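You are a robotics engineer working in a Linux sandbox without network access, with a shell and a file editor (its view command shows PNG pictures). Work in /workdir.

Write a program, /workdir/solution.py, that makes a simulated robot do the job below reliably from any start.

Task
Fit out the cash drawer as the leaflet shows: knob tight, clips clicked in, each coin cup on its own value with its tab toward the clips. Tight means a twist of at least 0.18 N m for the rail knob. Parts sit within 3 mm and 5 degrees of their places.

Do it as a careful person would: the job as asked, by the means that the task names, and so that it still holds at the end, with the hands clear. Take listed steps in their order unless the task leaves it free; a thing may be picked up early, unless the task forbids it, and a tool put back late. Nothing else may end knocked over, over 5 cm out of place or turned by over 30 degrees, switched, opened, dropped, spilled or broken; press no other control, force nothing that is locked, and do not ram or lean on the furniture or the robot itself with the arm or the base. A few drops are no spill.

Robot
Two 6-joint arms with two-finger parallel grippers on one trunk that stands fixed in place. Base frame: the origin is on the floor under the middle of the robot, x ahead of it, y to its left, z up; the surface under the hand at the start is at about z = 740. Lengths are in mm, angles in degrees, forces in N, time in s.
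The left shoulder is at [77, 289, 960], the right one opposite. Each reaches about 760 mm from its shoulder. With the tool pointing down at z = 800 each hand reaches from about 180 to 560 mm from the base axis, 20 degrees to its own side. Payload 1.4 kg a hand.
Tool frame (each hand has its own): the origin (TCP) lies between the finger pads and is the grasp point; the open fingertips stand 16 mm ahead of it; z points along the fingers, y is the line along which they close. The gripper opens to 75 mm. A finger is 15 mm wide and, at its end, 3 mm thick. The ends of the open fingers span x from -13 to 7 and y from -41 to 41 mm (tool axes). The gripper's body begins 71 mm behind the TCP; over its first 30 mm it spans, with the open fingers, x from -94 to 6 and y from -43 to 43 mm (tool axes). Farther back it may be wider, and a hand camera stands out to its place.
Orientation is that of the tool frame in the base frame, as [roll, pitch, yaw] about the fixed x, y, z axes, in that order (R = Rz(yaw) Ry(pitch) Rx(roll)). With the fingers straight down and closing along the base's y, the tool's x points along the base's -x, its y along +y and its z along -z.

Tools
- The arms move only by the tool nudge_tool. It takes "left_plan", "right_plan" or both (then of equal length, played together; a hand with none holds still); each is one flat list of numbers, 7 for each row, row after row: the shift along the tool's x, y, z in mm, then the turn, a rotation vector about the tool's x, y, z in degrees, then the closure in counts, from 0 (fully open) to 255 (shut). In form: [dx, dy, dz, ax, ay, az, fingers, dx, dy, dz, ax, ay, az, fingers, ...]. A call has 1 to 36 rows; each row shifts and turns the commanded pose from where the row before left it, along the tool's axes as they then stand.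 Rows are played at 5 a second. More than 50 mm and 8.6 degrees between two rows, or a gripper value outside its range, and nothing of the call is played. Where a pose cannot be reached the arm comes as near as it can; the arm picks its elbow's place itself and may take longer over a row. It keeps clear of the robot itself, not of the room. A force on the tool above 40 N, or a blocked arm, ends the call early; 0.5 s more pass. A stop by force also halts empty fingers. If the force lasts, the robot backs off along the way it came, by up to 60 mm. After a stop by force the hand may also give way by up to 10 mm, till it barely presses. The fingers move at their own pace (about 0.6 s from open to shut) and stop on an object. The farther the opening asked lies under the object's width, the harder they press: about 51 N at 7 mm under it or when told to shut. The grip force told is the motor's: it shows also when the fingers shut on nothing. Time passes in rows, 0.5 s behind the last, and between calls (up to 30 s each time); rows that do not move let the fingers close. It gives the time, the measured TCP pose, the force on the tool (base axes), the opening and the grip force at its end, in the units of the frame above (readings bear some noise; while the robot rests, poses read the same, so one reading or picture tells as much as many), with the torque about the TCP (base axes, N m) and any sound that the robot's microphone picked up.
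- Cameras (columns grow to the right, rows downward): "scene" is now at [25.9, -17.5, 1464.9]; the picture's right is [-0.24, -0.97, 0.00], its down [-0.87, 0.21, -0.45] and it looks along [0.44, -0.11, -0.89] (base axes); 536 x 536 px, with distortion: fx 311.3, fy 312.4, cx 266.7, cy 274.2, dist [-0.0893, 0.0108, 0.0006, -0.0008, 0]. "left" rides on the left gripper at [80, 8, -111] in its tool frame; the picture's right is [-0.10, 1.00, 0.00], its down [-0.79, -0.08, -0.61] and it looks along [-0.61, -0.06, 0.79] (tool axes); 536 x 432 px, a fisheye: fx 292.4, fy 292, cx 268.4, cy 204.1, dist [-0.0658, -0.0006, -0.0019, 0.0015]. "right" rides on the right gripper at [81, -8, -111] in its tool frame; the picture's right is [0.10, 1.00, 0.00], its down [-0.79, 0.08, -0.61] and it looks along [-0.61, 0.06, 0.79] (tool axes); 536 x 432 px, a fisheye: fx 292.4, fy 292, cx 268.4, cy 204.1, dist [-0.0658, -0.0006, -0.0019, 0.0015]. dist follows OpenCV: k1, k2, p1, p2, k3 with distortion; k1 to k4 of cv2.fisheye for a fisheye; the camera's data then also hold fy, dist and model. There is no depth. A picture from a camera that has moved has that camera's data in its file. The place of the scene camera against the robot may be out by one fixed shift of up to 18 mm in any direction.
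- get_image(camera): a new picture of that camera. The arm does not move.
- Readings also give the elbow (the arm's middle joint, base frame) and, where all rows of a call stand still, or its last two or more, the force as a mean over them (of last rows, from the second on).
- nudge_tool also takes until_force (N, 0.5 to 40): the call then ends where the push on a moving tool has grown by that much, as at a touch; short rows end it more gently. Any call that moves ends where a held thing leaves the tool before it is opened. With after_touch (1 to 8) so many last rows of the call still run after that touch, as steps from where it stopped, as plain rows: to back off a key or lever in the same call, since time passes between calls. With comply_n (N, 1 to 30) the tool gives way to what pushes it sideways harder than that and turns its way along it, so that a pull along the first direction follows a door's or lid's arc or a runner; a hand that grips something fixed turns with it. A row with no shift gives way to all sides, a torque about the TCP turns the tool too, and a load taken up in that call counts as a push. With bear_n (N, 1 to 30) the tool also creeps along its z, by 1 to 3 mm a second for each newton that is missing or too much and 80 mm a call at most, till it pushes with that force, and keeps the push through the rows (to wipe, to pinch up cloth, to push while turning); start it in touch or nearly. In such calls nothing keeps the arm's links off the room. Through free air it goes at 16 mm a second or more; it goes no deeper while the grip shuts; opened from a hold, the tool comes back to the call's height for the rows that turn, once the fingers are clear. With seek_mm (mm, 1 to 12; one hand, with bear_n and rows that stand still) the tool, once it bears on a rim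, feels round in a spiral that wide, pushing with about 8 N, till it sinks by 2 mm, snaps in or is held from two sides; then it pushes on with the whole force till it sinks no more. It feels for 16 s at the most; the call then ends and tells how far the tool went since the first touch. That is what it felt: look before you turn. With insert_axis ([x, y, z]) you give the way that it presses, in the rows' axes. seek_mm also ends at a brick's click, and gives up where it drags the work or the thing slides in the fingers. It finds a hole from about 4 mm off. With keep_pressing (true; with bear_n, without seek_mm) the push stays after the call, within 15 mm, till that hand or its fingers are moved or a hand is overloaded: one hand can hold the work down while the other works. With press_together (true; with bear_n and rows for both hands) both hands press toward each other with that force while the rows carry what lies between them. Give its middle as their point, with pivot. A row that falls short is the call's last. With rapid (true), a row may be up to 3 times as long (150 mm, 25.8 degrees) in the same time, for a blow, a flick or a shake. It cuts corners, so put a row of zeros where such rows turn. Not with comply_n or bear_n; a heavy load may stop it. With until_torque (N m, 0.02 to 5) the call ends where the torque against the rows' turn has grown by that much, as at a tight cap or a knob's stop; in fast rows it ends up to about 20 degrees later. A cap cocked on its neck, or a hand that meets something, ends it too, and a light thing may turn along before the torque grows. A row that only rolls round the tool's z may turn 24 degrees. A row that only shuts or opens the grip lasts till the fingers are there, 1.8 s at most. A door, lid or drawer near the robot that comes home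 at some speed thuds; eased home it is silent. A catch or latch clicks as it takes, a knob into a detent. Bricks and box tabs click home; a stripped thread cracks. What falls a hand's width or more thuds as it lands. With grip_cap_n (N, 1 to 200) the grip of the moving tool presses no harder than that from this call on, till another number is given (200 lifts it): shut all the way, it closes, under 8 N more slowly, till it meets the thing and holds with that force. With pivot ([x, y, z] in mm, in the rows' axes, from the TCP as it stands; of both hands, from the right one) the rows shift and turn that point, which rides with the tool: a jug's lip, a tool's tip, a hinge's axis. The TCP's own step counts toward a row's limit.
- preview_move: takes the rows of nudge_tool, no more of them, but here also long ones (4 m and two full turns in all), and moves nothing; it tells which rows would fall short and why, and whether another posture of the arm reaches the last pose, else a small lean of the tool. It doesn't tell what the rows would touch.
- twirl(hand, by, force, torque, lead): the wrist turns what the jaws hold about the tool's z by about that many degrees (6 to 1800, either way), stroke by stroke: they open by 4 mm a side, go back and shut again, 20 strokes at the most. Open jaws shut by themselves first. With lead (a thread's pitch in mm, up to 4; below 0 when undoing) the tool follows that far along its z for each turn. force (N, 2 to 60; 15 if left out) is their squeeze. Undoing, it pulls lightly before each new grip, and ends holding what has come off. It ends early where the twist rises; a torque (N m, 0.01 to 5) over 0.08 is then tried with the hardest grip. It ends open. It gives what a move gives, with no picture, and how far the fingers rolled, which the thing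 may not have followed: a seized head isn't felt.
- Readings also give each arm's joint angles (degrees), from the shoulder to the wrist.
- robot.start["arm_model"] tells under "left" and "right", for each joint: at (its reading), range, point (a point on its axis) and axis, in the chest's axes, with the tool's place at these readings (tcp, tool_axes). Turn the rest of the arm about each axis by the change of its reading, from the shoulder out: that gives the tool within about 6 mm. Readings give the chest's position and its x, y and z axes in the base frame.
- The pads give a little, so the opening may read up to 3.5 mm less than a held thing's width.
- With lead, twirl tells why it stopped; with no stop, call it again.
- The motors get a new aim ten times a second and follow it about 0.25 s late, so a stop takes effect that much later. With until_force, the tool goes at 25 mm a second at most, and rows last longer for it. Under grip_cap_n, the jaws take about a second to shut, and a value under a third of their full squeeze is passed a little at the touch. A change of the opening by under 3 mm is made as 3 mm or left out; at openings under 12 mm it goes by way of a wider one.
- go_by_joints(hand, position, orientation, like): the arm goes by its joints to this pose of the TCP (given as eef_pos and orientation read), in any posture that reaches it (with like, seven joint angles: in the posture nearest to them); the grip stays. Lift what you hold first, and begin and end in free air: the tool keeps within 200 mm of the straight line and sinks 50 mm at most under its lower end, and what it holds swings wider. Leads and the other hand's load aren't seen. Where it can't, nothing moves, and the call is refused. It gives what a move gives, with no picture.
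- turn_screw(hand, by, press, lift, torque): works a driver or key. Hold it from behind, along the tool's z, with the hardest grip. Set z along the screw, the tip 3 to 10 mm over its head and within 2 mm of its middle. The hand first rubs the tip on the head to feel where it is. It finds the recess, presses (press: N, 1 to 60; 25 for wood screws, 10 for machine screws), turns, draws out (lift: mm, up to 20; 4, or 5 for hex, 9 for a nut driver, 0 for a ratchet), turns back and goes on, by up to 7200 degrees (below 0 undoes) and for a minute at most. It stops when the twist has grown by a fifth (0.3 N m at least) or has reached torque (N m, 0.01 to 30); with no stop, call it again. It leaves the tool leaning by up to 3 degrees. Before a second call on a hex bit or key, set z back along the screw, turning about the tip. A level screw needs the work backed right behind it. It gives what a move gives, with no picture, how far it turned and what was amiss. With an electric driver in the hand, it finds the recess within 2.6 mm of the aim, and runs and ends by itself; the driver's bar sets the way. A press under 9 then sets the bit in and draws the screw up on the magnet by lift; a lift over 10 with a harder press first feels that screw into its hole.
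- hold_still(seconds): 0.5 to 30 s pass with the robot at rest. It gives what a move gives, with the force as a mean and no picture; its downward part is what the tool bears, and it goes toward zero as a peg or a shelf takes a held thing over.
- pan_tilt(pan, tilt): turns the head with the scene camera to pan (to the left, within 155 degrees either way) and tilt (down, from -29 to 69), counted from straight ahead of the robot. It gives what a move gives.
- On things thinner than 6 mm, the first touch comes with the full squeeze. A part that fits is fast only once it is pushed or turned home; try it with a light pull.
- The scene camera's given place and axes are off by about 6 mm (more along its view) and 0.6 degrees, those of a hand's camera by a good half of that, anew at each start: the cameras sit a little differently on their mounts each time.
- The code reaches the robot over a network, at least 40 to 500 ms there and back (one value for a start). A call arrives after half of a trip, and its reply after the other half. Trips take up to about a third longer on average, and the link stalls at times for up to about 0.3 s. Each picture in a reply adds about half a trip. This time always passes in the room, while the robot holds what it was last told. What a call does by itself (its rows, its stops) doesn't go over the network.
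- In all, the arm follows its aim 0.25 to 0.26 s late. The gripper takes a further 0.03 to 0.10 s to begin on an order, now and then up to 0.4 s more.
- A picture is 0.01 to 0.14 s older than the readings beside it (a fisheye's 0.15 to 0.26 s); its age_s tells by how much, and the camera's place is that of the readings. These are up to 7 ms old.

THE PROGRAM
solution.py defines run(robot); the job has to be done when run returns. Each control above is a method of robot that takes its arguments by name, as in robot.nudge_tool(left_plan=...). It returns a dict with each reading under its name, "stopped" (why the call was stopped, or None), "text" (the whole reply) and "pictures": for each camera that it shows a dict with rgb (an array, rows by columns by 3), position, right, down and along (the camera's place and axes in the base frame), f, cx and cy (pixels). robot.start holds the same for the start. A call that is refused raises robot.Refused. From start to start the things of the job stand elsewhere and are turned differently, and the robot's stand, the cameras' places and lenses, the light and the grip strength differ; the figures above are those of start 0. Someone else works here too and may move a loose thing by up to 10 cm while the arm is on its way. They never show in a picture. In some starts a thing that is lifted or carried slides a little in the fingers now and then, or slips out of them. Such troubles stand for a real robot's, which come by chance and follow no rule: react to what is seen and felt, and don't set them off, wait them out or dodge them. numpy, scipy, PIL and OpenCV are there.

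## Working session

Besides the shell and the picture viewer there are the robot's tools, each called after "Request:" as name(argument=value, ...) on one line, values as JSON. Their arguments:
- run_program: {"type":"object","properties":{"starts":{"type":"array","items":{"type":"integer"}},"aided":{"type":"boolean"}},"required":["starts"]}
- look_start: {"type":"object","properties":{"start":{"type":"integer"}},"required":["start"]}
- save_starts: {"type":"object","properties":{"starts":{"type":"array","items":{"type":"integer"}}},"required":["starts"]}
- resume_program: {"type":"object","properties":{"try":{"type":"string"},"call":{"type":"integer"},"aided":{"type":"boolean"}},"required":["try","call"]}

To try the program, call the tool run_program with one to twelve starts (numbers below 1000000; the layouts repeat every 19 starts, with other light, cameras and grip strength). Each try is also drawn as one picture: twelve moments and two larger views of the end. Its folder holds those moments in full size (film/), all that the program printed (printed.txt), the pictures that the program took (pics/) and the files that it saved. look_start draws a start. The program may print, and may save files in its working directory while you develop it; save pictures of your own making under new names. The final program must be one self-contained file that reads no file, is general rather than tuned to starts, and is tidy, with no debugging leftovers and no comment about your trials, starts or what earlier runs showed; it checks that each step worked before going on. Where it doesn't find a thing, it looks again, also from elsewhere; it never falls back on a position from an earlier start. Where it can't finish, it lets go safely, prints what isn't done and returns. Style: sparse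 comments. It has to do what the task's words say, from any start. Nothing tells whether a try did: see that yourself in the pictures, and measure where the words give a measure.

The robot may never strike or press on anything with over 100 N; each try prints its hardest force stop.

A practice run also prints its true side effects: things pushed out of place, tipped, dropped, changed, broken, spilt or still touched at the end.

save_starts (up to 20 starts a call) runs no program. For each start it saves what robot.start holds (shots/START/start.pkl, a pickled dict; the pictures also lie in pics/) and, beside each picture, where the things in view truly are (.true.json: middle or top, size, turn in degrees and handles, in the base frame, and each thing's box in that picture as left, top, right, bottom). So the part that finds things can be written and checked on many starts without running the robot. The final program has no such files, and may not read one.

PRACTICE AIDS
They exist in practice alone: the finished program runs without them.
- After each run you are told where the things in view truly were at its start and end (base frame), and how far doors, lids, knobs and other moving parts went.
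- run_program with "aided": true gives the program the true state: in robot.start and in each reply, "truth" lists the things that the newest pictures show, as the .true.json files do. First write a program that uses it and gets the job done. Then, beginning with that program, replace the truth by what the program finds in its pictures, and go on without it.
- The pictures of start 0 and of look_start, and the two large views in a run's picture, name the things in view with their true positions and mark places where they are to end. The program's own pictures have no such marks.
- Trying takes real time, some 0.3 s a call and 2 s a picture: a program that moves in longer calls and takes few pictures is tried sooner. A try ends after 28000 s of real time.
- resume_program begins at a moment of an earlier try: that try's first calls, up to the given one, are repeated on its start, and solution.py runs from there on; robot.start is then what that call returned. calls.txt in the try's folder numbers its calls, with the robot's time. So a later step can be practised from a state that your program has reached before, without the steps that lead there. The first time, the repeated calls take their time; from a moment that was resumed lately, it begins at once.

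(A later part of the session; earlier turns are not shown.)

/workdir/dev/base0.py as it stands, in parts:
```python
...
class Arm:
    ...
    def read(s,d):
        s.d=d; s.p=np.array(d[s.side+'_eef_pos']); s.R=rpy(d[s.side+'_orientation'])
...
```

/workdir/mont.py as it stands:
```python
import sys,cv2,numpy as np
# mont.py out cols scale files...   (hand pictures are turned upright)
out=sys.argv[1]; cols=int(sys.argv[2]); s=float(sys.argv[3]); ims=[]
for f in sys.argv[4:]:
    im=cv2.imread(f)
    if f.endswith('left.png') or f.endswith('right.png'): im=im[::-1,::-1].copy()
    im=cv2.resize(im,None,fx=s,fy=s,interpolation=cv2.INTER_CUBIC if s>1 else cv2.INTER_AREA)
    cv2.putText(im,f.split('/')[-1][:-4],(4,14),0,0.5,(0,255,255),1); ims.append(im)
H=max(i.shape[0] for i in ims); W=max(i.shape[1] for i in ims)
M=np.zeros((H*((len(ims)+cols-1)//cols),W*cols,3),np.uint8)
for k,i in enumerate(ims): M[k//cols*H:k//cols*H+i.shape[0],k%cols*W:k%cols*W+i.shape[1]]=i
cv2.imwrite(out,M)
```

```bash
cd /workdir; cat > dev/k0.py <<'E'
import math
import time
import numpy as np
import cv2
from scipy.spatial.transform import Rotation

X, Y, Z = np.eye(3)
DOWN = np.diag([-1.0, 1.0, -1.0])


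def rot(v):
    return cv2.Rodrigues(np.radians(np.asarray(v, float)))[0]


def rotvec(R):
    return Rotation.from_matrix(R).as_rotvec(degrees=True)


def rx(a):
    c, s = math.cos(math.radians(a)), math.sin(math.radians(a))
    return np.array([[1, 0, 0], [0, c, -s], [0, s, c]])


def ry(a):
    c, s = math.cos(math.radians(a)), math.sin(math.radians(a))
    return np.array([[c, 0, s], [0, 1, 0], [-s, 0, c]])


def rz(a):
    c, s = math.cos(math.radians(a)), math.sin(math.radians(a))
    return np.array([[c, -s, 0], [s, c, 0], [0, 0, 1]])


def pose(p=(0, 0, 0), R=None):
    T = np.eye(4)
    T[:3, 3] = p
    if R is not None:
        T[:3, :3] = R
    return T


def inv(T):
    return pose(-T[:3, :3].T @ T[:3, 3], T[:3, :3].T)


def apply(T, P):
    return np.asarray(P, float) @ T[:3, :3].T + T[:3, 3]


def shifted(T, d):
    return pose(T[:3, 3] + d, T[:3, :3])


def unit(v):
    return np.asarray(v, float) / np.linalg.norm(v)


def wrap(a):
    return (a + 180.0) % 360.0 - 180.0


def heading(v):
    return math.degrees(math.atan2(v[1], v[0]))


def gap_between(A, B):
    c = (np.trace(A[:3, :3].T @ B[:3, :3]) - 1) / 2
    return float(np.linalg.norm(A[:3, 3] - B[:3, 3])), math.degrees(math.acos(max(-1, min(1, c))))


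def blend(A, B, t):
    return pose(A[:3, 3] + t * (B[:3, 3] - A[:3, 3]), A[:3, :3] @ rot(t * rotvec(A[:3, :3].T @ B[:3, :3])))


def hand_down(yaw=0.0, pitch=0.0, roll=0.0):
    """Fingers down; the camera looks toward yaw, and pitch swings the fingertips that way."""
    return rz(yaw) @ ry(-pitch) @ rx(roll) @ DOWN


UPPER, FORE, FORE_RISE, WRIST = 264.0, 245.0, 60.0, 74.0
TCP_FROM_WRIST = np.array([44.0, 0.0, 166.3])
LOW = np.array([-140.0, -88, 2, -88, -88, -118])
HIGH = np.array([140.0, 118, 175, 88, 88, 118])


def forward(side, q):
    """q: base yaw, shoulder, elbow, wrist pitch, wrist yaw, roll, alike for both arms."""
    R0 = rz(q[0])
    p = np.array([60.0, 300.0 * side, 960.0]) + R0 @ (20 * X + ry(q[1]) @ (UPPER * Z))
    p = p + R0 @ ry(q[1] + q[2] - 90) @ np.array([FORE, 0, FORE_RISE])
    R = R0 @ ry(q[1] + q[2] + q[3] - 180)
    p = p - R @ (WRIST * Z)
    R = R @ rx(q[4]) @ rz(q[5]) @ DOWN
    return pose(p + R @ TCP_FROM_WRIST, R)


def inverse(side, T):
    R = T[:3, :3]
    w = T[:3, 3] - R @ TCP_FROM_WRIST - (60.0, 300.0 * side, 960.0)
    yaw = heading(w)
    M = rz(-yaw) @ R @ DOWN
    lean = math.degrees(math.atan2(M[0, 2], M[2, 2]))
    sway = -math.degrees(math.asin(max(-1, min(1, M[1, 2]))))
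    roll = math.degrees(math.atan2(M[1, 0], M[1, 1]))
    r = math.hypot(w[0], w[1]) - 20 + WRIST * math.sin(math.radians(lean))
    h = w[2] + WRIST * math.cos(math.radians(lean))
    fore = math.hypot(FORE, FORE_RISE)
    c = (r * r + h * h - UPPER ** 2 - fore ** 2) / (2 * UPPER * fore)
    if abs(c) >= 1:
        return None
    bend = math.acos(c)
    shoulder = math.degrees(math.atan2(r, h) - math.atan2(fore * math.sin(bend), UPPER + fore * math.cos(bend)))
    elbow = math.degrees(bend + math.atan2(FORE_RISE, FORE))
    return np.array([yaw, shoulder, elbow, wrap(lean + 180 - shoulder - elbow), sway, roll])


def slack(side, T):
    """Degrees left to the nearest joint limit or to the stretched elbow; below 0 is out of reach."""
    q = inverse(side, T)
    if q is None:
        return -99.0
    return float(min((q - LOW).min(), (HIGH - q).min(), (q[2] - 26) / 2))
E
cat > t_k.py <<'E'
exec(open('dev/k0.py').read())
import pickle
np.set_printoptions(precision=1,suppress=True,linewidth=150)
for s in [0,8,13]:
  st=pickle.load(open(f'shots/{s}/start.pkl','rb'))
  for side,sg in [('left',1),('right',-1)]:
    T=pose(st[side+'_eef_pos'],Rotation.from_euler('xyz',st[side+'_orientation'],degrees=True).as_matrix())
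    q=inverse(sg,T); print(q,st[side+'_joint angles'],gap_between(forward(sg,q),T))
q=np.array([20,30,80,50,25,-70.]);print(inverse(1,forward(1,q)))
# max radial reach vs pitch and height (camera toward the arm)
for z in [780,820,860,900,950]:
    row=[]
    for pit in [-20,-10,0,10,20,30,45,60]:
        ok=[r for r in range(50,800,5) if slack(1,pose([60+r,300,z],hand_down(0,pit)))>0]
        row.append((pit,ok[0],ok[-1]) if ok else None)
    print(z,row)
E
python3 t_k.py
```

```text
[-33.1  19.4  81.3  79.    0.3  32.9] [33.0, 19.4, 0.0, 81.4, 79.0, 90.3, 32.9] (2.3480185464362513e-13, 0.0)
[ 28.   10.4  92.8  76.6   0.4 -27.7] [28.0, 10.4, 0.0, 92.8, 76.6, 89.7, 27.7] (2.21980646867526e-13, 0.0)
[ 31.6   4.1 100.6  75.2   0.4 -31.4] [-31.6, 4.1, 0.0, 100.6, 75.2, 90.4, -31.4] (1.3923737144427707e-13, 0.0)
[ 29.3  13.   84.9  81.8   0.3 -29. ] [29.3, 13.0, 0.0, 84.8, 81.9, 89.7, 29.0] (1.1718571004216928e-13, 0.0)
[ 31.    4.9  91.2  83.6   0.4 -30.7] [-31.0, 4.8, 0.0, 91.3, 83.6, 90.4, -30.6] (1.2710574864626038e-13, 0.0)
[-35.5   4.1 100.4  75.3  -0.5  35.2] [-35.4, 4.2, 0.0, 100.2, 75.4, 90.5, -35.2] (2.2914314707516465e-13, 1.2074182697257333e-06)
[ 20.  30.  80.  50.  25. -70.]
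780 [(-20, 50, 400), (-10, 50, 445), (0, 50, 485), (10, 75, 525), (20, 125, 570), (30, 175, 610), (45, 245, 670), (60, 290, 715)]
820 [(-20, 50, 385), (-10, 50, 435), (0, 50, 475), (10, 50, 520), (20, 50, 560), (30, 80, 605), (45, 220, 665), (60, 290, 715)]
860 [(-20, 50, 365), (-10, 50, 420), (0, 50, 465), (10, 50, 510), (20, 50, 550), (30, 60, 595), (45, 130, 660), (60, 270, 715)]
900 [(-20, 50, 330), (-10, 50, 395), (0, 50, 450), (10, 50, 495), (20, 50, 540), (30, 50, 585), (45, 115, 650), (60, 180, 705)]
950 [(-20, 50, 260), (-10, 50, 345), (0, 50, 415), (10, 50, 475), (20, 50, 515), (30, 50, 565), (45, 90, 635), (60, 155, 695)]
```

```bash
cd /workdir; cat > dev/k1.py <<'E'


class View:
    """A picture with its lens and the pose of its camera (x right, y down, z ahead)."""

    def __init__(self, data):
        self.rgb = np.ascontiguousarray(data["rgb"], dtype=np.uint8)
        self.height, self.width = self.rgb.shape[:2]
        self.f = np.array([data["f"], data.get("fy", data["f"])], float)
        self.centre = np.array([data["cx"], data["cy"]], float)
        self.dist = list(data.get("dist", [])) + [0.0] * 5
        self.fisheye = data.get("model") == "fisheye"
        u, _, vt = np.linalg.svd(np.array([data["right"], data["down"], data["along"]], float).T)
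        self.T = pose(data["position"], u @ vt)

    def pixels(self, C):
        """Pixels of points given in the camera's frame."""
        k = self.dist
        if self.fisheye:
            r = np.hypot(C[..., 0], C[..., 1]) + 1e-9
            a = np.arctan2(r, C[..., 2])
            s = np.minimum(a, 1.4) ** 2
            m = C[..., :2] * (a * (1 + s * (k[0] + s * (k[1] + s * (k[2] + s * k[3])))) / r)[..., None]
        else:
            z = np.maximum(C[..., 2], 1.0)
            x, y = C[..., 0] / z, C[..., 1] / z
            s = np.minimum(x * x + y * y, 2.5)
            g = 1 + s * (k[0] + s * (k[1] + s * k[4]))
            m = np.stack([x * g + 2 * k[2] * x * y + k[3] * (s + 2 * x * x),
                          y * g + k[2] * (s + 2 * y * y) + 2 * k[3] * x * y], -1)
        return m * self.f + self.centre

    def project(self, P):
        return self.pixels(apply(inv(self.T), P))

    def rays(self, uv):
        """Directions in the base frame of the rays through these pixels."""
        m = (np.asarray(uv, float) - self.centre) / self.f
        guess = m.copy()
        for _ in range(12):
            if self.fisheye:
                a = np.linalg.norm(guess, axis=-1, keepdims=True) + 1e-9
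                C = np.concatenate([guess / a * np.sin(a), np.cos(a)], -1)
            else:
                C = np.concatenate([guess, np.ones_like(guess[..., :1])], -1)
            guess = guess + m - (self.pixels(C) - self.centre) / self.f
        return (C / np.linalg.norm(C, axis=-1, keepdims=True)) @ self.T[:3, :3].T

    def at_height(self, uv, z):
        d = self.rays(uv)
        return self.T[:3, 3] + d * ((z - self.T[2, 3]) / np.minimum(d[..., 2:], -1e-3))

    def inside(self, uv, margin=3):
        ok = (uv[..., 0] > margin) & (uv[..., 0] < self.width - 1 - margin)
        ok &= (uv[..., 1] > margin) & (uv[..., 1] < self.height - 1 - margin)
        if self.fisheye:
            ok &= np.linalg.norm(uv - self.centre, axis=-1) < 268 - margin
        return ok
E
cat > tools.py <<'E'
import json,glob,pickle,sys,os
np.set_printoptions(precision=2,suppress=True,linewidth=170)
def load(path):
    d=json.load(open(path[:-4]+'.json')); d['rgb']=cv2.imread(path)[...,::-1]
    v=View(d); v.name=path; return v
def rectify(v,z,x0,x1,y0,y1,s=2,T=None,grid=50,gamma=1):
    xs=np.arange(x1,x0,-1/s); ys=np.arange(y1,y0,-1/s)
    P=np.stack(np.meshgrid(xs,ys,indexing='ij')+(np.full((len(xs),len(ys)),z),),-1)
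    if T is not None: P=apply(T,P)
    uv=v.project(P).astype(np.float32)
    im=cv2.remap(v.rgb[...,::-1].copy(),uv[...,0],uv[...,1],cv2.INTER_CUBIC)
    im=(255*(im/255.)**gamma).astype(np.uint8)
    if grid:
        for x in range(int(np.ceil(x0/grid))*grid,int(x1)+1,grid):
            r=int((x1-x)*s); cv2.putText(im,str(x),(0,r),0,.4,(0,255,255),1)
            for y in range(int(np.ceil(y0/grid))*grid,int(y1)+1,grid):
                c=int((y1-y)*s); cv2.circle(im,(c,r),1,(0,0,255),-1); cv2.putText(im,str(y),(c-10,10),0,.4,(0,255,255),1)
    return im
E
cat > t.py <<'E'
for f in ['dev/k0.py','dev/k1.py','tools.py']: exec(open(f).read())
v=load('runs/003_start12/pics/005_scene.png')
cv2.imwrite('v/a.png',rectify(v,757,180,640,-430,520,1.8,gamma=.7))
E
python3 t.py
```

```text
(no output)
```

View /workdir/v/a.png

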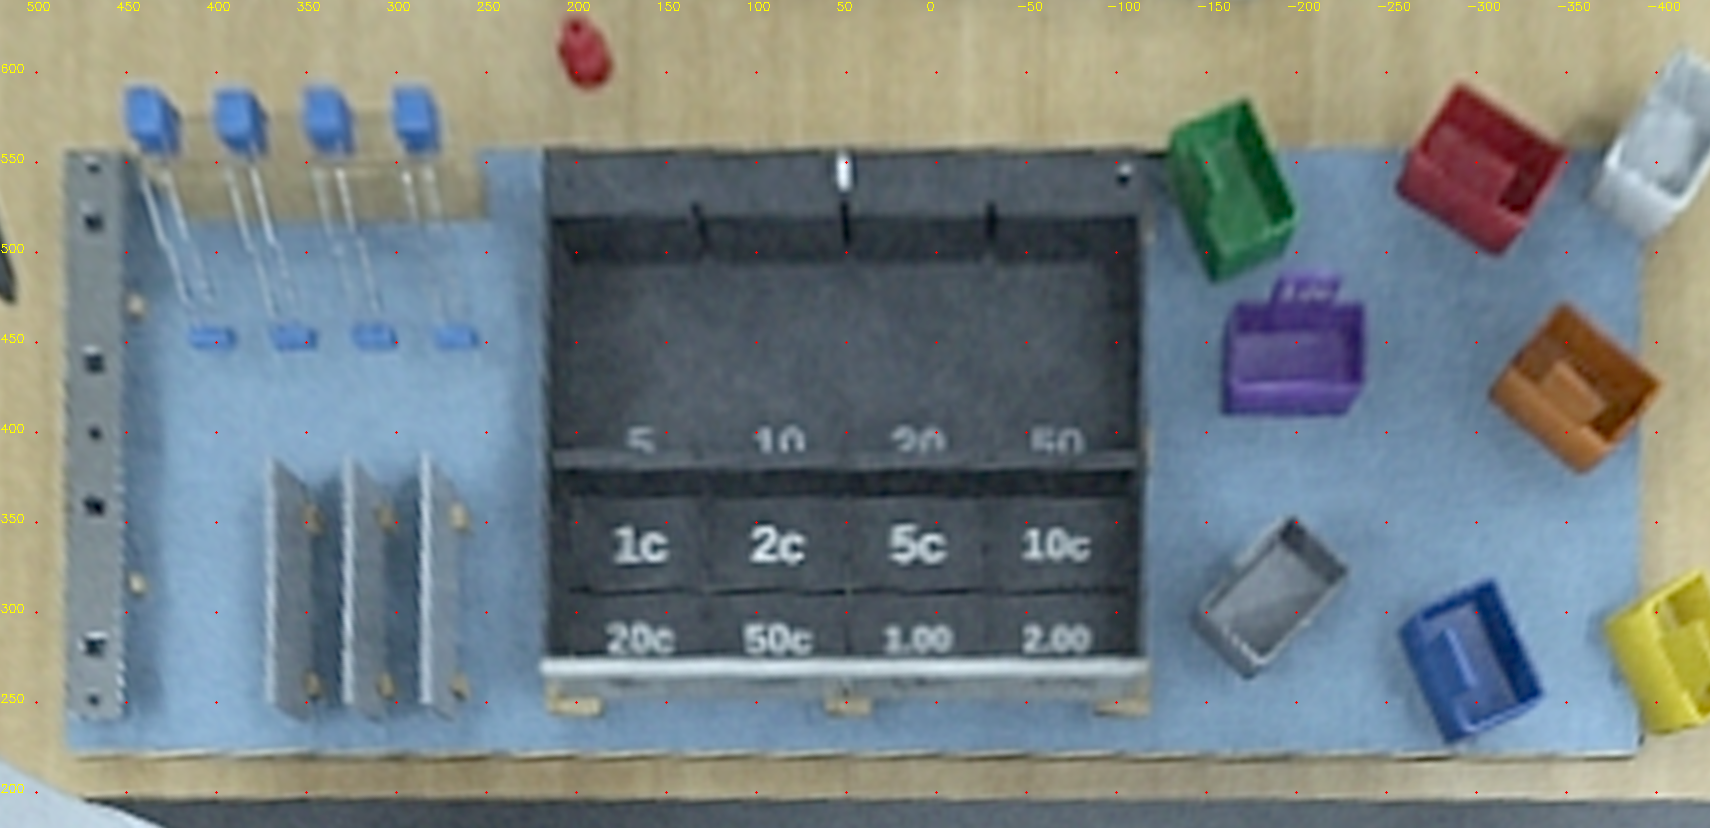

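```bash
cd /workdir; cat > dev/a0.py <<'E'


class Arm:
    def __init__(self, robot, name):
        self.robot, self.name = robot, name
        self.side = 1 if name == "left" else -1
        self.closure = 0
        self.read(robot.start)
        self.aim = self.T.copy()

    def read(self, reply):
        self.reply = reply
        R = Rotation.from_euler("xyz", reply[self.name + "_orientation"], degrees=True).as_matrix()
        self.T = pose(reply[self.name + "_eef_pos"], R)
        self.force = np.array(reply[self.name + "_force"], float)
        self.gap = reply[self.name + "_finger_gap"]

    def play(self, poses, closures=None, **options):
        rows, last = [], self.aim
        for i, T in enumerate(poses):
            step = inv(last) @ T
            if closures is not None:
                self.closure = closures[i]
            rows += [*step[:3, 3], *rotvec(step[:3, :3]), self.closure]
            last = T
        reply = self.robot.nudge_tool(**{self.name + "_plan": [float(v) for v in rows]}, **options)
        self.read(reply)
        self.aim = self.T.copy() if reply["stopped"] else last
        return reply

    def line(self, T, mm=45.0, **options):
        d, a = gap_between(self.aim, T)
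        n = max(1, math.ceil(d / mm), math.ceil(a / 8))
        return self.play([blend(self.aim, T, (i + 1) / n) for i in range(n)], **options)

    def swing(self, T):
        q0, q1 = inverse(self.side, self.aim), inverse(self.side, T)
        n = 1
        while True:
            path = [self.aim] + [forward(self.side, q0 + (q1 - q0) * (i + 1) / n) for i in range(n)]
            steps = np.array([gap_between(a, b) for a, b in zip(path, path[1:])])
            if (steps.max(0) < (48, 8.4)).all():
                break
            n += 1
        for i in range(1, len(path), 36):
            r = self.play(path[i:i + 36])
        return r

    def look(self):
        return View(self.robot.get_image(camera=self.name)["pictures"][self.name])

    def say(self, tag=''):
        e = inv(self.aim) @ self.T
        print(tag, self.name, self.T[:3, 3].round(1), 'err', (self.T[:3,3]-self.aim[:3,3]).round(1), rotvec(self.T[:3,:3]@self.aim[:3,:3].T).round(1), 'F', self.force, 'gap', self.gap, self.reply['stopped'], 't', self.reply['time_s'])
E
cat > dev/e2.py <<'E'


def run(robot):
    L=Arm(robot,'left'); R=Arm(robot,'right')
    S=np.array([375,50,754.])
    def shots(A,lst):
        for (x,y,z,yaw,pit) in lst:
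            T=pose(S+(x,y,z),hand_down(yaw,pit))
            if slack(A.side,T)<1: print('skip',x,y,z,yaw,pit); continue
            hi=max(A.aim[2,3],T[2,3])
            A.swing(T); A.say(str((x,y,z,yaw,pit))); 
            if A.reply['stopped']: return
            A.look()
    shots(L,[(-40,265,100,0,0),(-60,265,65,0,15),(-100,265,70,0,25),(-85,250,75,-70,10),(-85,290,75,60,5),(0,300,110,0,0),
      (-70,410,65,0,0),(30,410,65,0,5),(130,410,80,0,5),(0,410,75,70,0),(100,420,80,70,15),(-90,420,80,80,10),(120,290,110,0,10),(115,290,100,0,25),(120,240,100,80,15),(130,300,110,-70,0),
      (140,150,100,-20,5),(140,80,90,-20,15),(140,0,90,-20,20),(130,110,90,-90,0),(30,80,90,0,0),(0,80,80,-90,0),(0,80,80,-130,0),(-70,80,90,0,-10),(-70,80,90,-110,0),(-110,100,90,0,25),(-40,0,150,0,0),(0,50,160,-20,0)])
    L.swing(pose([300,350,950],hand_down()))
    for d in [0.5]*6+[-0.5]*8:
        L.line(shifted(L.aim,[d,d,0])); L.say()
    for d in [0.5]*4+[-0.5]*6:
        L.line(shifted(L.aim,[0,0,d])); L.say()
    for g in [60,120,180,220,255]:
        L.closure=g; L.line(L.aim); L.say(g); L.look()
    shots(R,[(-40,-80,140,0,0),(-70,-80,90,0,-10),(-70,-80,90,100,0),(30,-80,90,10,0),(20,-80,90,130,0),(130,-90,90,30,15),(130,-130,95,90,10),(40,-225,100,0,0),(40,-225,90,90,0),(40,-225,90,-60,0),(20,-225,80,0,30),(-90,-215,90,20,0),(-90,-215,90,120,0)])
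    R.swing(pose([300,-350,950],hand_down()))
    robot.get_image(camera='scene')
E
cat dev/k0.py dev/k1.py dev/a0.py dev/e2.py > solution.py
```

```text
(no output)
```

Request:
run_program(starts=[12], aided=true)

```text
start 12: the program ran to its end; ended at 182 s after 119 calls; force stops 0; side effects: none; picture: runs/004_start12/film.png
truly, at the start (base frame, mm): note divider middle [290.0, 275.0, 774.0], turned -90.0 degrees; note divider middle [290.0, 315.0, 774.0], turned -90.0 degrees; note divider middle [290.0, 355.0, 774.0], turned -90.0 degrees; clip rail middle [375.0, 460.0, 767.0], turned 0.0 degrees; coin cup middle [526.0, -371.0, 780.0], turned -32.0 degrees; coin cup middle [289.0, -164.0, 780.0], turned -44.0 degrees; coin cup middle [514.0, -274.0, 780.0], turned 58.0 degrees; coin cup middle [255.0, -270.0, 780.0], turned 24.0 degrees; coin cup middle [399.0, -324.0, 780.0], turned 51.0 degrees; coin cup middle [503.0, -142.0, 780.0], turned 24.0 degrees; coin cup middle [260.0, -385.0, 777.0], turned 30.0 degrees; coin cup middle [415.0, -175.0, 780.0], turned -90.0 degrees; rail knob middle [593.0, 205.0, 753.0], turned -42.0 degrees; note clip middle [475.0, 404.0, 787.0], turned -90.0 degrees; note clip middle [474.0, 360.0, 787.0], turned -90.0 degrees; note clip middle [475.0, 316.0, 787.0], turned -90.0 degrees
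truly, at the end (base frame, mm): note divider middle [290.0, 275.0, 774.0], turned -90.0 degrees; note divider middle [290.0, 315.0, 774.0], turned -90.0 degrees; note divider middle [290.0, 355.0, 774.0], turned -90.0 degrees; clip rail middle [375.0, 460.0, 767.0], turned 0.0 degrees; coin cup middle [526.0, -371.0, 780.0], turned -32.0 degrees; coin cup middle [289.0, -164.0, 780.0], turned -44.0 degrees; coin cup middle [514.0, -274.0, 780.0], turned 58.0 degrees; coin cup middle [255.0, -270.0, 780.0], turned 24.0 degrees; coin cup middle [399.0, -324.0, 780.0], turned 51.0 degrees; coin cup middle [503.0, -142.0, 780.0], turned 24.0 degrees; coin cup middle [260.0, -385.0, 777.0], turned 30.0 degrees; coin cup middle [415.0, -175.0, 780.0], turned -90.0 degrees; rail knob middle [593.0, 205.0, 753.0], turned -42.0 degrees; note clip middle [475.0, 404.0, 787.0], turned -90.0 degrees; note clip middle [474.0, 360.0, 787.0], turned -90.0 degrees; note clip middle [475.0, 316.0, 787.0], turned -90.0 degrees
 [298.2 350.1 949.9] err [-0.8  1.1 -0.1] [ 0.1  0.4 -0.2] F [2.7 0.7 0.8] gap 75.0 None t 115.7
 left [298.2 350.2 949.9] err [-0.8  1.2  0.4] [ 0.1  0.4 -0.2] F [-0.1  0.   0. ] gap 75.0 None t 116.9
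 left [298.5 350.3 949.5] err [-0.5  1.3  0.5] [ 0.2  0.3 -0.1] F [-0.1 -0.3  0.1] gap 75.0 None t 118.1
60 left [298.1 349.7 948.2] err [-0.9  0.7 -0.8] [ 0.2  0.1 -0.3] F [2.9 1.6 1.1] gap 57.0 None t 119.4
120 left [298.5 349.2 948.2] err [-0.5  0.2 -0.8] [ 0.3  0.2 -0. ] F [-3.2  0.  -0.2] gap 40.0 None t 121.4
180 left [298.5 349.3 948.3] err [-0.5  0.3 -0.7] [ 0.3  0.2 -0. ] F [-1.  -0.7 -0.4] gap 22.1 None t 123.5
220 left [298.4 348.8 948.2] err [-0.6 -0.2 -0.8] [ 0.3  0.1 -0.1] F [1.1 0.6 0.7] gap 9.9 None t 125.6
255 left [298.4 349.  948.2] err [-0.6  0.  -0.8] [ 0.3  0.1 -0.1] F [ 0.7 -0.5  0.8] gap 0.0 None t 127.7
(-40, -80, 140, 0, 0) right [333.2 -29.4 895.2] err [-1.8  0.6  1.2] [ 0.3  0.3 -0. ] F [-4.3 -4.7 -0.9] gap 75.0 None t 131.3
(-70, -80, 90, 0, -10) right [304.7 -30.6 845. ] err [-0.3 -0.6  1. ] [-0.3 -0.3  0.1] F [-5.6 -4.2  1.2] gap 75.0 None t 133.3
(-70, -80, 90, 100, 0) right [304.9 -29.9 842.7] err [-0.1  0.1 -1.3] [-0.   0.6 -0.4] F [3.8 4.9 0. ] gap 75.0 None t 137.3
(30, -80, 90, 10, 0) right [405.9 -29.6 844.8] err [0.9 0.4 0.8] [ 0.1 -0.1  0.2] F [-8.8 -5.3 -0.2] gap 75.0 None t 141.2
(20, -80, 90, 130, 0) right [395.  -30.4 842.5] err [ 0.  -0.4 -1.5] [ 0.1  0.1 -0.2] F [ 5.9  4.8 -1.6] gap 75.0 None t 146.0
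(130, -90, 90, 30, 15) right [506.1 -38.7 845.3] err [1.1 1.3 1.3] [ 0.3 -0.7  0.6] F [-8.8 -5.6 -0.9] gap 75.0 None t 150.3
(130, -130, 95, 90, 10) right [505.1 -80.3 849.3] err [ 0.1 -0.3  0.3] [-0.  -0.3 -0.3] F [-6.9 -3.3 -1.9] gap 75.0 None t 153.5
(40, -225, 100, 0, 0) right [ 413.5 -174.6  852.8] err [-1.5  0.4 -1.2] [0.2 0.5 0.5] F [ 7.3  2.8 -0.3] gap 75.0 None t 157.4
(40, -225, 90, 90, 0) right [ 414.6 -175.5  843.8] err [-0.4 -0.5 -0.2] [ 0.2  0.3 -0.3] F [-4.2 -2.1  0. ] gap 75.0 None t 161.2
(40, -225, 90, -60, 0) right [ 415.1 -174.9  843.9] err [ 0.1  0.1 -0.1] [ 0.1 -0.1  0.3] F [6.1 2.  0.1] gap 75.0 None t 166.8
(20, -225, 80, 0, 30) right [ 393.8 -174.   833.1] err [-1.2  1.  -0.9] [ 0.3  0.4 -0.3] F [ 4.5  0.9 -1.1] gap 75.0 None t 170.2
(-90, -215, 90, 20, 0) right [ 284.6 -165.9  844.7] err [-0.4 -0.9  0.7] [-0.  -0.2 -0. ] F [-2.9 -2.3  1.4] gap 75.0 None t 172.8
(-90, -215, 90, 120, 0) right [ 284.6 -165.1  844.2] err [-0.4 -0.1  0.2] [-0.1  0.3 -0.4] F [ 2.1  1.4 -0.2] gap 75.0 None t 176.9
```

```bash
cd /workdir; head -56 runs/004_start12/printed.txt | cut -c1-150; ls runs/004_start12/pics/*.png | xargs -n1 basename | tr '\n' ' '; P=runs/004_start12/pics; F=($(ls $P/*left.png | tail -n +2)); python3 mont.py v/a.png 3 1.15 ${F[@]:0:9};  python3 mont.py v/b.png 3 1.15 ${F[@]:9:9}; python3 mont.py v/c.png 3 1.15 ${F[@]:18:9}
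```

```text
(-40, 265, 100, 0, 0) left [336.5 315.6 855.8] err [1.5 0.6 1.8] [ 0.3 -0.3  0. ] F [0.6 0.  2.5] gap 75.0 None t 1.4
(-60, 265, 65, 0, 15) left [316.  315.8 818.8] err [ 1.   0.8 -0.2] [0.2 0.2 0.2] F [ 3.4 -0.4 -0.6] gap 75.0 None t 3.4
(-100, 265, 70, 0, 25) left [274.4 315.  823.4] err [-0.6 -0.  -0.6] [0.4 0.4 0.2] F [3.9 0.1 0.4] gap 75.0 None t 5.4
(-85, 250, 75, -70, 10) left [290.7 301.  828.8] err [ 0.7  1.  -0.2] [ 0.3 -0.1  0.4] F [-0.4  0.1  0.2] gap 75.0 None t 9.0
(-85, 290, 75, 60, 5) left [290.3 339.5 828.9] err [ 0.3 -0.5 -0.1] [-0.2 -0.2 -0.5] F [-2.6 -1.7  0.3] gap 75.0 None t 13.9
(0, 300, 110, 0, 0) left [375.4 350.8 863.7] err [ 0.4  0.8 -0.3] [ 0.2 -0.2  0.3] F [-6.  -1.   0.6] gap 75.0 None t 17.2
(-70, 410, 65, 0, 0) left [304.1 460.  818.8] err [-0.9 -0.  -0.2] [0.2 0.2 0.3] F [ 5.5  2.4 -2.5] gap 75.0 None t 19.5
(30, 410, 65, 0, 5) left [405.6 461.9 819.8] err [0.6 1.9 0.8] [ 0.2  0.1 -0.2] F [1.  1.5 0.2] gap 75.0 None t 22.0
(130, 410, 80, 0, 5) left [506.2 460.4 834.6] err [1.2 0.4 0.6] [-0.  -0.2 -0.3] F [-9.5 -2.6  0.6] gap 75.0 None t 24.3
(0, 410, 75, 70, 0) left [374.7 458.1 828. ] err [-0.3 -1.9 -1. ] [-0.4  0.3 -0.3] F [ 4.3  2.6 -0.4] gap 75.0 None t 27.8
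(100, 420, 80, 70, 15) left [474.  468.6 833.8] err [-1.  -1.4 -0.2] [-0.2 -0.1 -0.2] F [-7.1 -2.3  0.4] gap 75.0 None t 30.0
(-90, 420, 80, 80, 10) left [284.7 471.  832.8] err [-0.3  1.  -1.2] [0.3 0.4 0.1] F [ 3.3  2.7 -2.3] gap 75.0 None t 32.6
(120, 290, 110, 0, 10) left [496.4 339.8 863.6] err [ 1.4 -0.2 -0.4] [ 0.2 -0.3  0.4] F [-7.9 -1.6 -1.1] gap 75.0 None t 36.5
(115, 290, 100, 0, 25) left [489.7 339.5 852. ] err [-0.3 -0.5 -2. ] [0.1 0.1 0. ] F [ 6.7  0.4 -1.3] gap 75.0 None t 38.6
(120, 240, 100, 80, 15) left [495.3 289.9 854.3] err [ 0.3 -0.1  0.3] [-0.  -0.1 -0.2] F [-6.8  1.4 -0.2] gap 75.0 None t 42.5
(130, 300, 110, -70, 0) left [505.2 350.4 863.9] err [ 0.2  0.4 -0.1] [ 0.3 -0.2  0.2] F [ 6.2 -1.3 -0.1] gap 75.0 None t 47.8
(140, 150, 100, -20, 5) left [515.8 199.7 854.5] err [ 0.8 -0.3  0.5] [-0.  -0.3 -0.4] F [-11.5   1.8  -1. ] gap 75.0 None t 50.5
(140, 80, 90, -20, 15) left [514.7 129.9 841.8] err [-0.3 -0.1 -2.2] [ 0.2  0.5 -0.5] F [ 7.  -2.3 -0.8] gap 75.0 None t 52.5
(140, 0, 90, -20, 20) left [514.9  50.6 844.9] err [-0.1  0.6  0.9] [-0.1  0.2 -0.2] F [ 4.8 -3.7  0.5] gap 75.0 None t 54.6
(130, 110, 90, -90, 0) left [505.7 160.4 844.4] err [0.7 0.4 0.4] [ 0.1 -0.4  0.4] F [-8.8  3.6 -1.1] gap 75.0 None t 58.0
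(30, 80, 90, 0, 0) left [404.7 130.1 842.7] err [-0.3  0.1 -1.3] [ 0.1  0.2 -0.5] F [ 7.7 -1.5 -0.6] gap 75.0 None t 61.8
(0, 80, 80, -90, 0) left [374.3 130.3 832.6] err [-0.7  0.3 -1.4] [0.2 0.3 0.2] F [ 4.8 -3.  -1.2] gap 75.0 None t 65.8
(0, 80, 80, -130, 0) left [373.6 130.1 832. ] err [-1.4  0.1 -2. ] [0.2 0.1 0.6] F [ 5.2 -2.2 -1.2] gap 75.0 None t 68.4
(-70, 80, 90, 0, -10) left [305.  130.  843.7] err [ 0.   0.  -0.3] [-0.  -0.3 -0.5] F [ 1.9 -1.7  0.2] gap 75.0 None t 73.2
(-70, 80, 90, -110, 0) left [303.3 130.  842.7] err [-1.7 -0.  -1.3] [0.1 0.3 0.6] F [ 3.7 -2.  -1.8] gap 75.0 None t 77.7
(-110, 100, 90, 0, 25) left [263.7 149.7 843.8] err [-1.3 -0.3 -0.2] [ 0.3  0.4 -0.6] F [ 0.1 -0.2  1.6] gap 75.0 None t 82.2
(-40, 0, 150, 0, 0) left [335.8  51.7 903.6] err [ 0.8  1.7 -0.4] [-0.  -0.3 -0.2] F [-4.8  3.7 -0.6] gap 75.0 None t 84.7
(0, 50, 160, -20, 0) left [375.7  99.9 914.1] err [ 0.7 -0.1  0.1] [ 0.1 -0.5  0.3] F [ 0.2 -0.6  0.6] gap 75.0 None t 87.0
 left [299.5 351.7 949. ] err [-1.   1.2 -1. ] [0.2 0.2 0.2] F [-2.3 -0.7 -1.6] gap 75.0 None t 91.2
 left [300.  351.6 949.3] err [-1.   0.6 -0.7] [0.2 0.2 0.2] F [-3.1 -1.3 -1.7] gap 75.0 None t 92.4
 left [300.5 352.2 949.1] err [-1.   0.7 -0.9] [0.2 0.2 0.2] F [-3.9 -1.5 -1.2] gap 75.0 None t 93.6
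 left [300.6 352.2 949.1] err [-1.4  0.2 -0.9] [0.2 0.2 0.2] F [-4.  -2.  -0.9] gap 75.0 None t 94.8
 left [301.9 352.9 949.9] err [-0.6  0.4 -0.1] [0.2 0.1 0.2] F [-2.6 -1.4 -1.7] gap 75.0 None t 96.0
 left [303.3 353.4 950.2] err [0.3 0.4 0.2] [0.3 0.  0.1] F [ 1.2 -0.2  0.3] gap 75.0 None t 97.2
 left [303.3 353.5 950.2] err [0.8 1.  0.2] [0.3 0.  0.1] F [ 0.  -0.7 -0.6] gap 75.0 None t 98.4
 left [302.3 353.1 949.6] err [ 0.3  1.1 -0.4] [0.2 0.2 0.1] F [5.4 0.5 1.9] gap 75.0 None t 99.6
 left [301.3 352.6 949.3] err [-0.2  1.1 -0.7] [ 0.2  0.2 -0. ] F [5.  0.6 1.4] gap 75.0 None t 100.8
 left [301.2 352.5 949.2] err [ 0.2  1.5 -0.8] [ 0.2  0.3 -0. ] F [3.3 1.4 0.5] gap 75.0 None t 101.9
 left [300.1 351.8 949.1] err [-0.4  1.3 -0.9] [ 0.2  0.3 -0.1] F [3.8 1.2 1.6] gap 75.0 None t 103.0
 left [300.1 351.4 949.3] err [ 0.1  1.4 -0.7] [ 0.2  0.3 -0.2] F [ 1.5  1.6 -0.5] gap 75.0 None t 104.2
 left [299.  351.1 949.1] err [-0.5  1.6 -0.9] [ 0.2  0.4 -0.2] F [3.2 1.9 1.3] gap 75.0 None t 105.5
 left [299.  350.8 949.4] err [ 0.   1.8 -0.6] [ 0.2  0.3 -0.3] F [ 2.   1.7 -1. ] gap 75.0 None t 106.7
 left [299.  350.7 949.4] err [ 0.   1.7 -1.1] [ 0.2  0.3 -0.3] F [ 1.3  0.8 -1.2] gap 75.0 None t 107.8
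 left [298.7 350.4 949.9] err [-0.3  1.4 -1.1] [ 0.2  0.2 -0.3] F [3.6 1.3 0.5] gap 75.0 None t 108.9
 left [298.7 350.1 950.2] err [-0.3  1.1 -1.3] [ 0.2  0.2 -0.3] F [-0.4  1.  -2.2] gap 75.0 None t 110.1
 left [298.7 349.7 951.2] err [-0.3  0.7 -0.8] [ 0.2  0.2 -0.3] F [-0.8  0.1 -1.8] gap 75.0 None t 111.2
 left [298.8 350.1 951.1] err [-0.2  1.1 -0.4] [ 0.2  0.2 -0.2] F [-0.2  0.   0. ] gap 75.0 None t 112.3
 left [298.8 350.1 951.1] err [-0.2  1.1  0.1] [ 0.2  0.2 -0.2] F [-0.7  0.7 -1.2] gap 75.0 None t 113.4
 left [298.6 349.8 950.6] err [-0.4  0.8  0.1] [ 0.2  0.3 -0.3] F [0.4 1.1 1.4] gap 75.0 None t 114.5
 left [298.2 350.1 949.9] err [-0.8  1.1 -0.1] [ 0.1  0.4 -0.2] F [2.7 0.7 0.8] gap 75.0 None t 115.7
 left [298.2 350.2 949.9] err [-0.8  1.2  0.4] [ 0.1  0.4 -0.2] F [-0.1  0.   0. ] gap 75.0 None t 116.9
 left [298.5 350.3 949.5] err [-0.5  1.3  0.5] [ 0.2  0.3 -0.1] F [-0.1 -0.3  0.1] gap 75.0 None t 118.1
60 left [298.1 349.7 948.2] err [-0.9  0.7 -0.8] [ 0.2  0.1 -0.3] F [2.9 1.6 1.1] gap 57.0 None t 119.4
120 left [298.5 349.2 948.2] err [-0.5  0.2 -0.8] [ 0.3  0.2 -0. ] F [-3.2  0.  -0.2] gap 40.0 None t 121.4
180 left [298.5 349.3 948.3] err [-0.5  0.3 -0.7] [ 0.3  0.2 -0. ] F [-1.  -0.7 -0.4] gap 22.1 None t 123.5
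220 left [298.4 348.8 948.2] err [-0.6 -0.2 -0.8] [ 0.3  0.1 -0.1] F [1.1 0.6 0.7] gap 9.9 None t 125.6
000_left.png 000_right.png 000_scene.png 002_left.png 004_left.png 007_left.png 009_left.png 012_left.png 014_left.png 017_left.png 019_left.png 021_left.png 024_left.png 027_left.png 029_left.png 032_left.png 034_left.png 037_left.png 040_left.png 042_left.png 044_left.png 047_left.png 049_left.png 052_left.png 055_left.png 057_left.png 060_left.png 062_left.png 065_left.png 067_left.png 069_left.png 102_left.png 104_left.png 107_left.png 109_left.png 111_left.png 114_right.png 116_right.png 118_right.png 121_right.png 123_right.png 126_right.png 128_right.png 130_right.png 133_right.png 135_right.png 138_right.png 140_right.png 142_right.png 145_scene.png 
```

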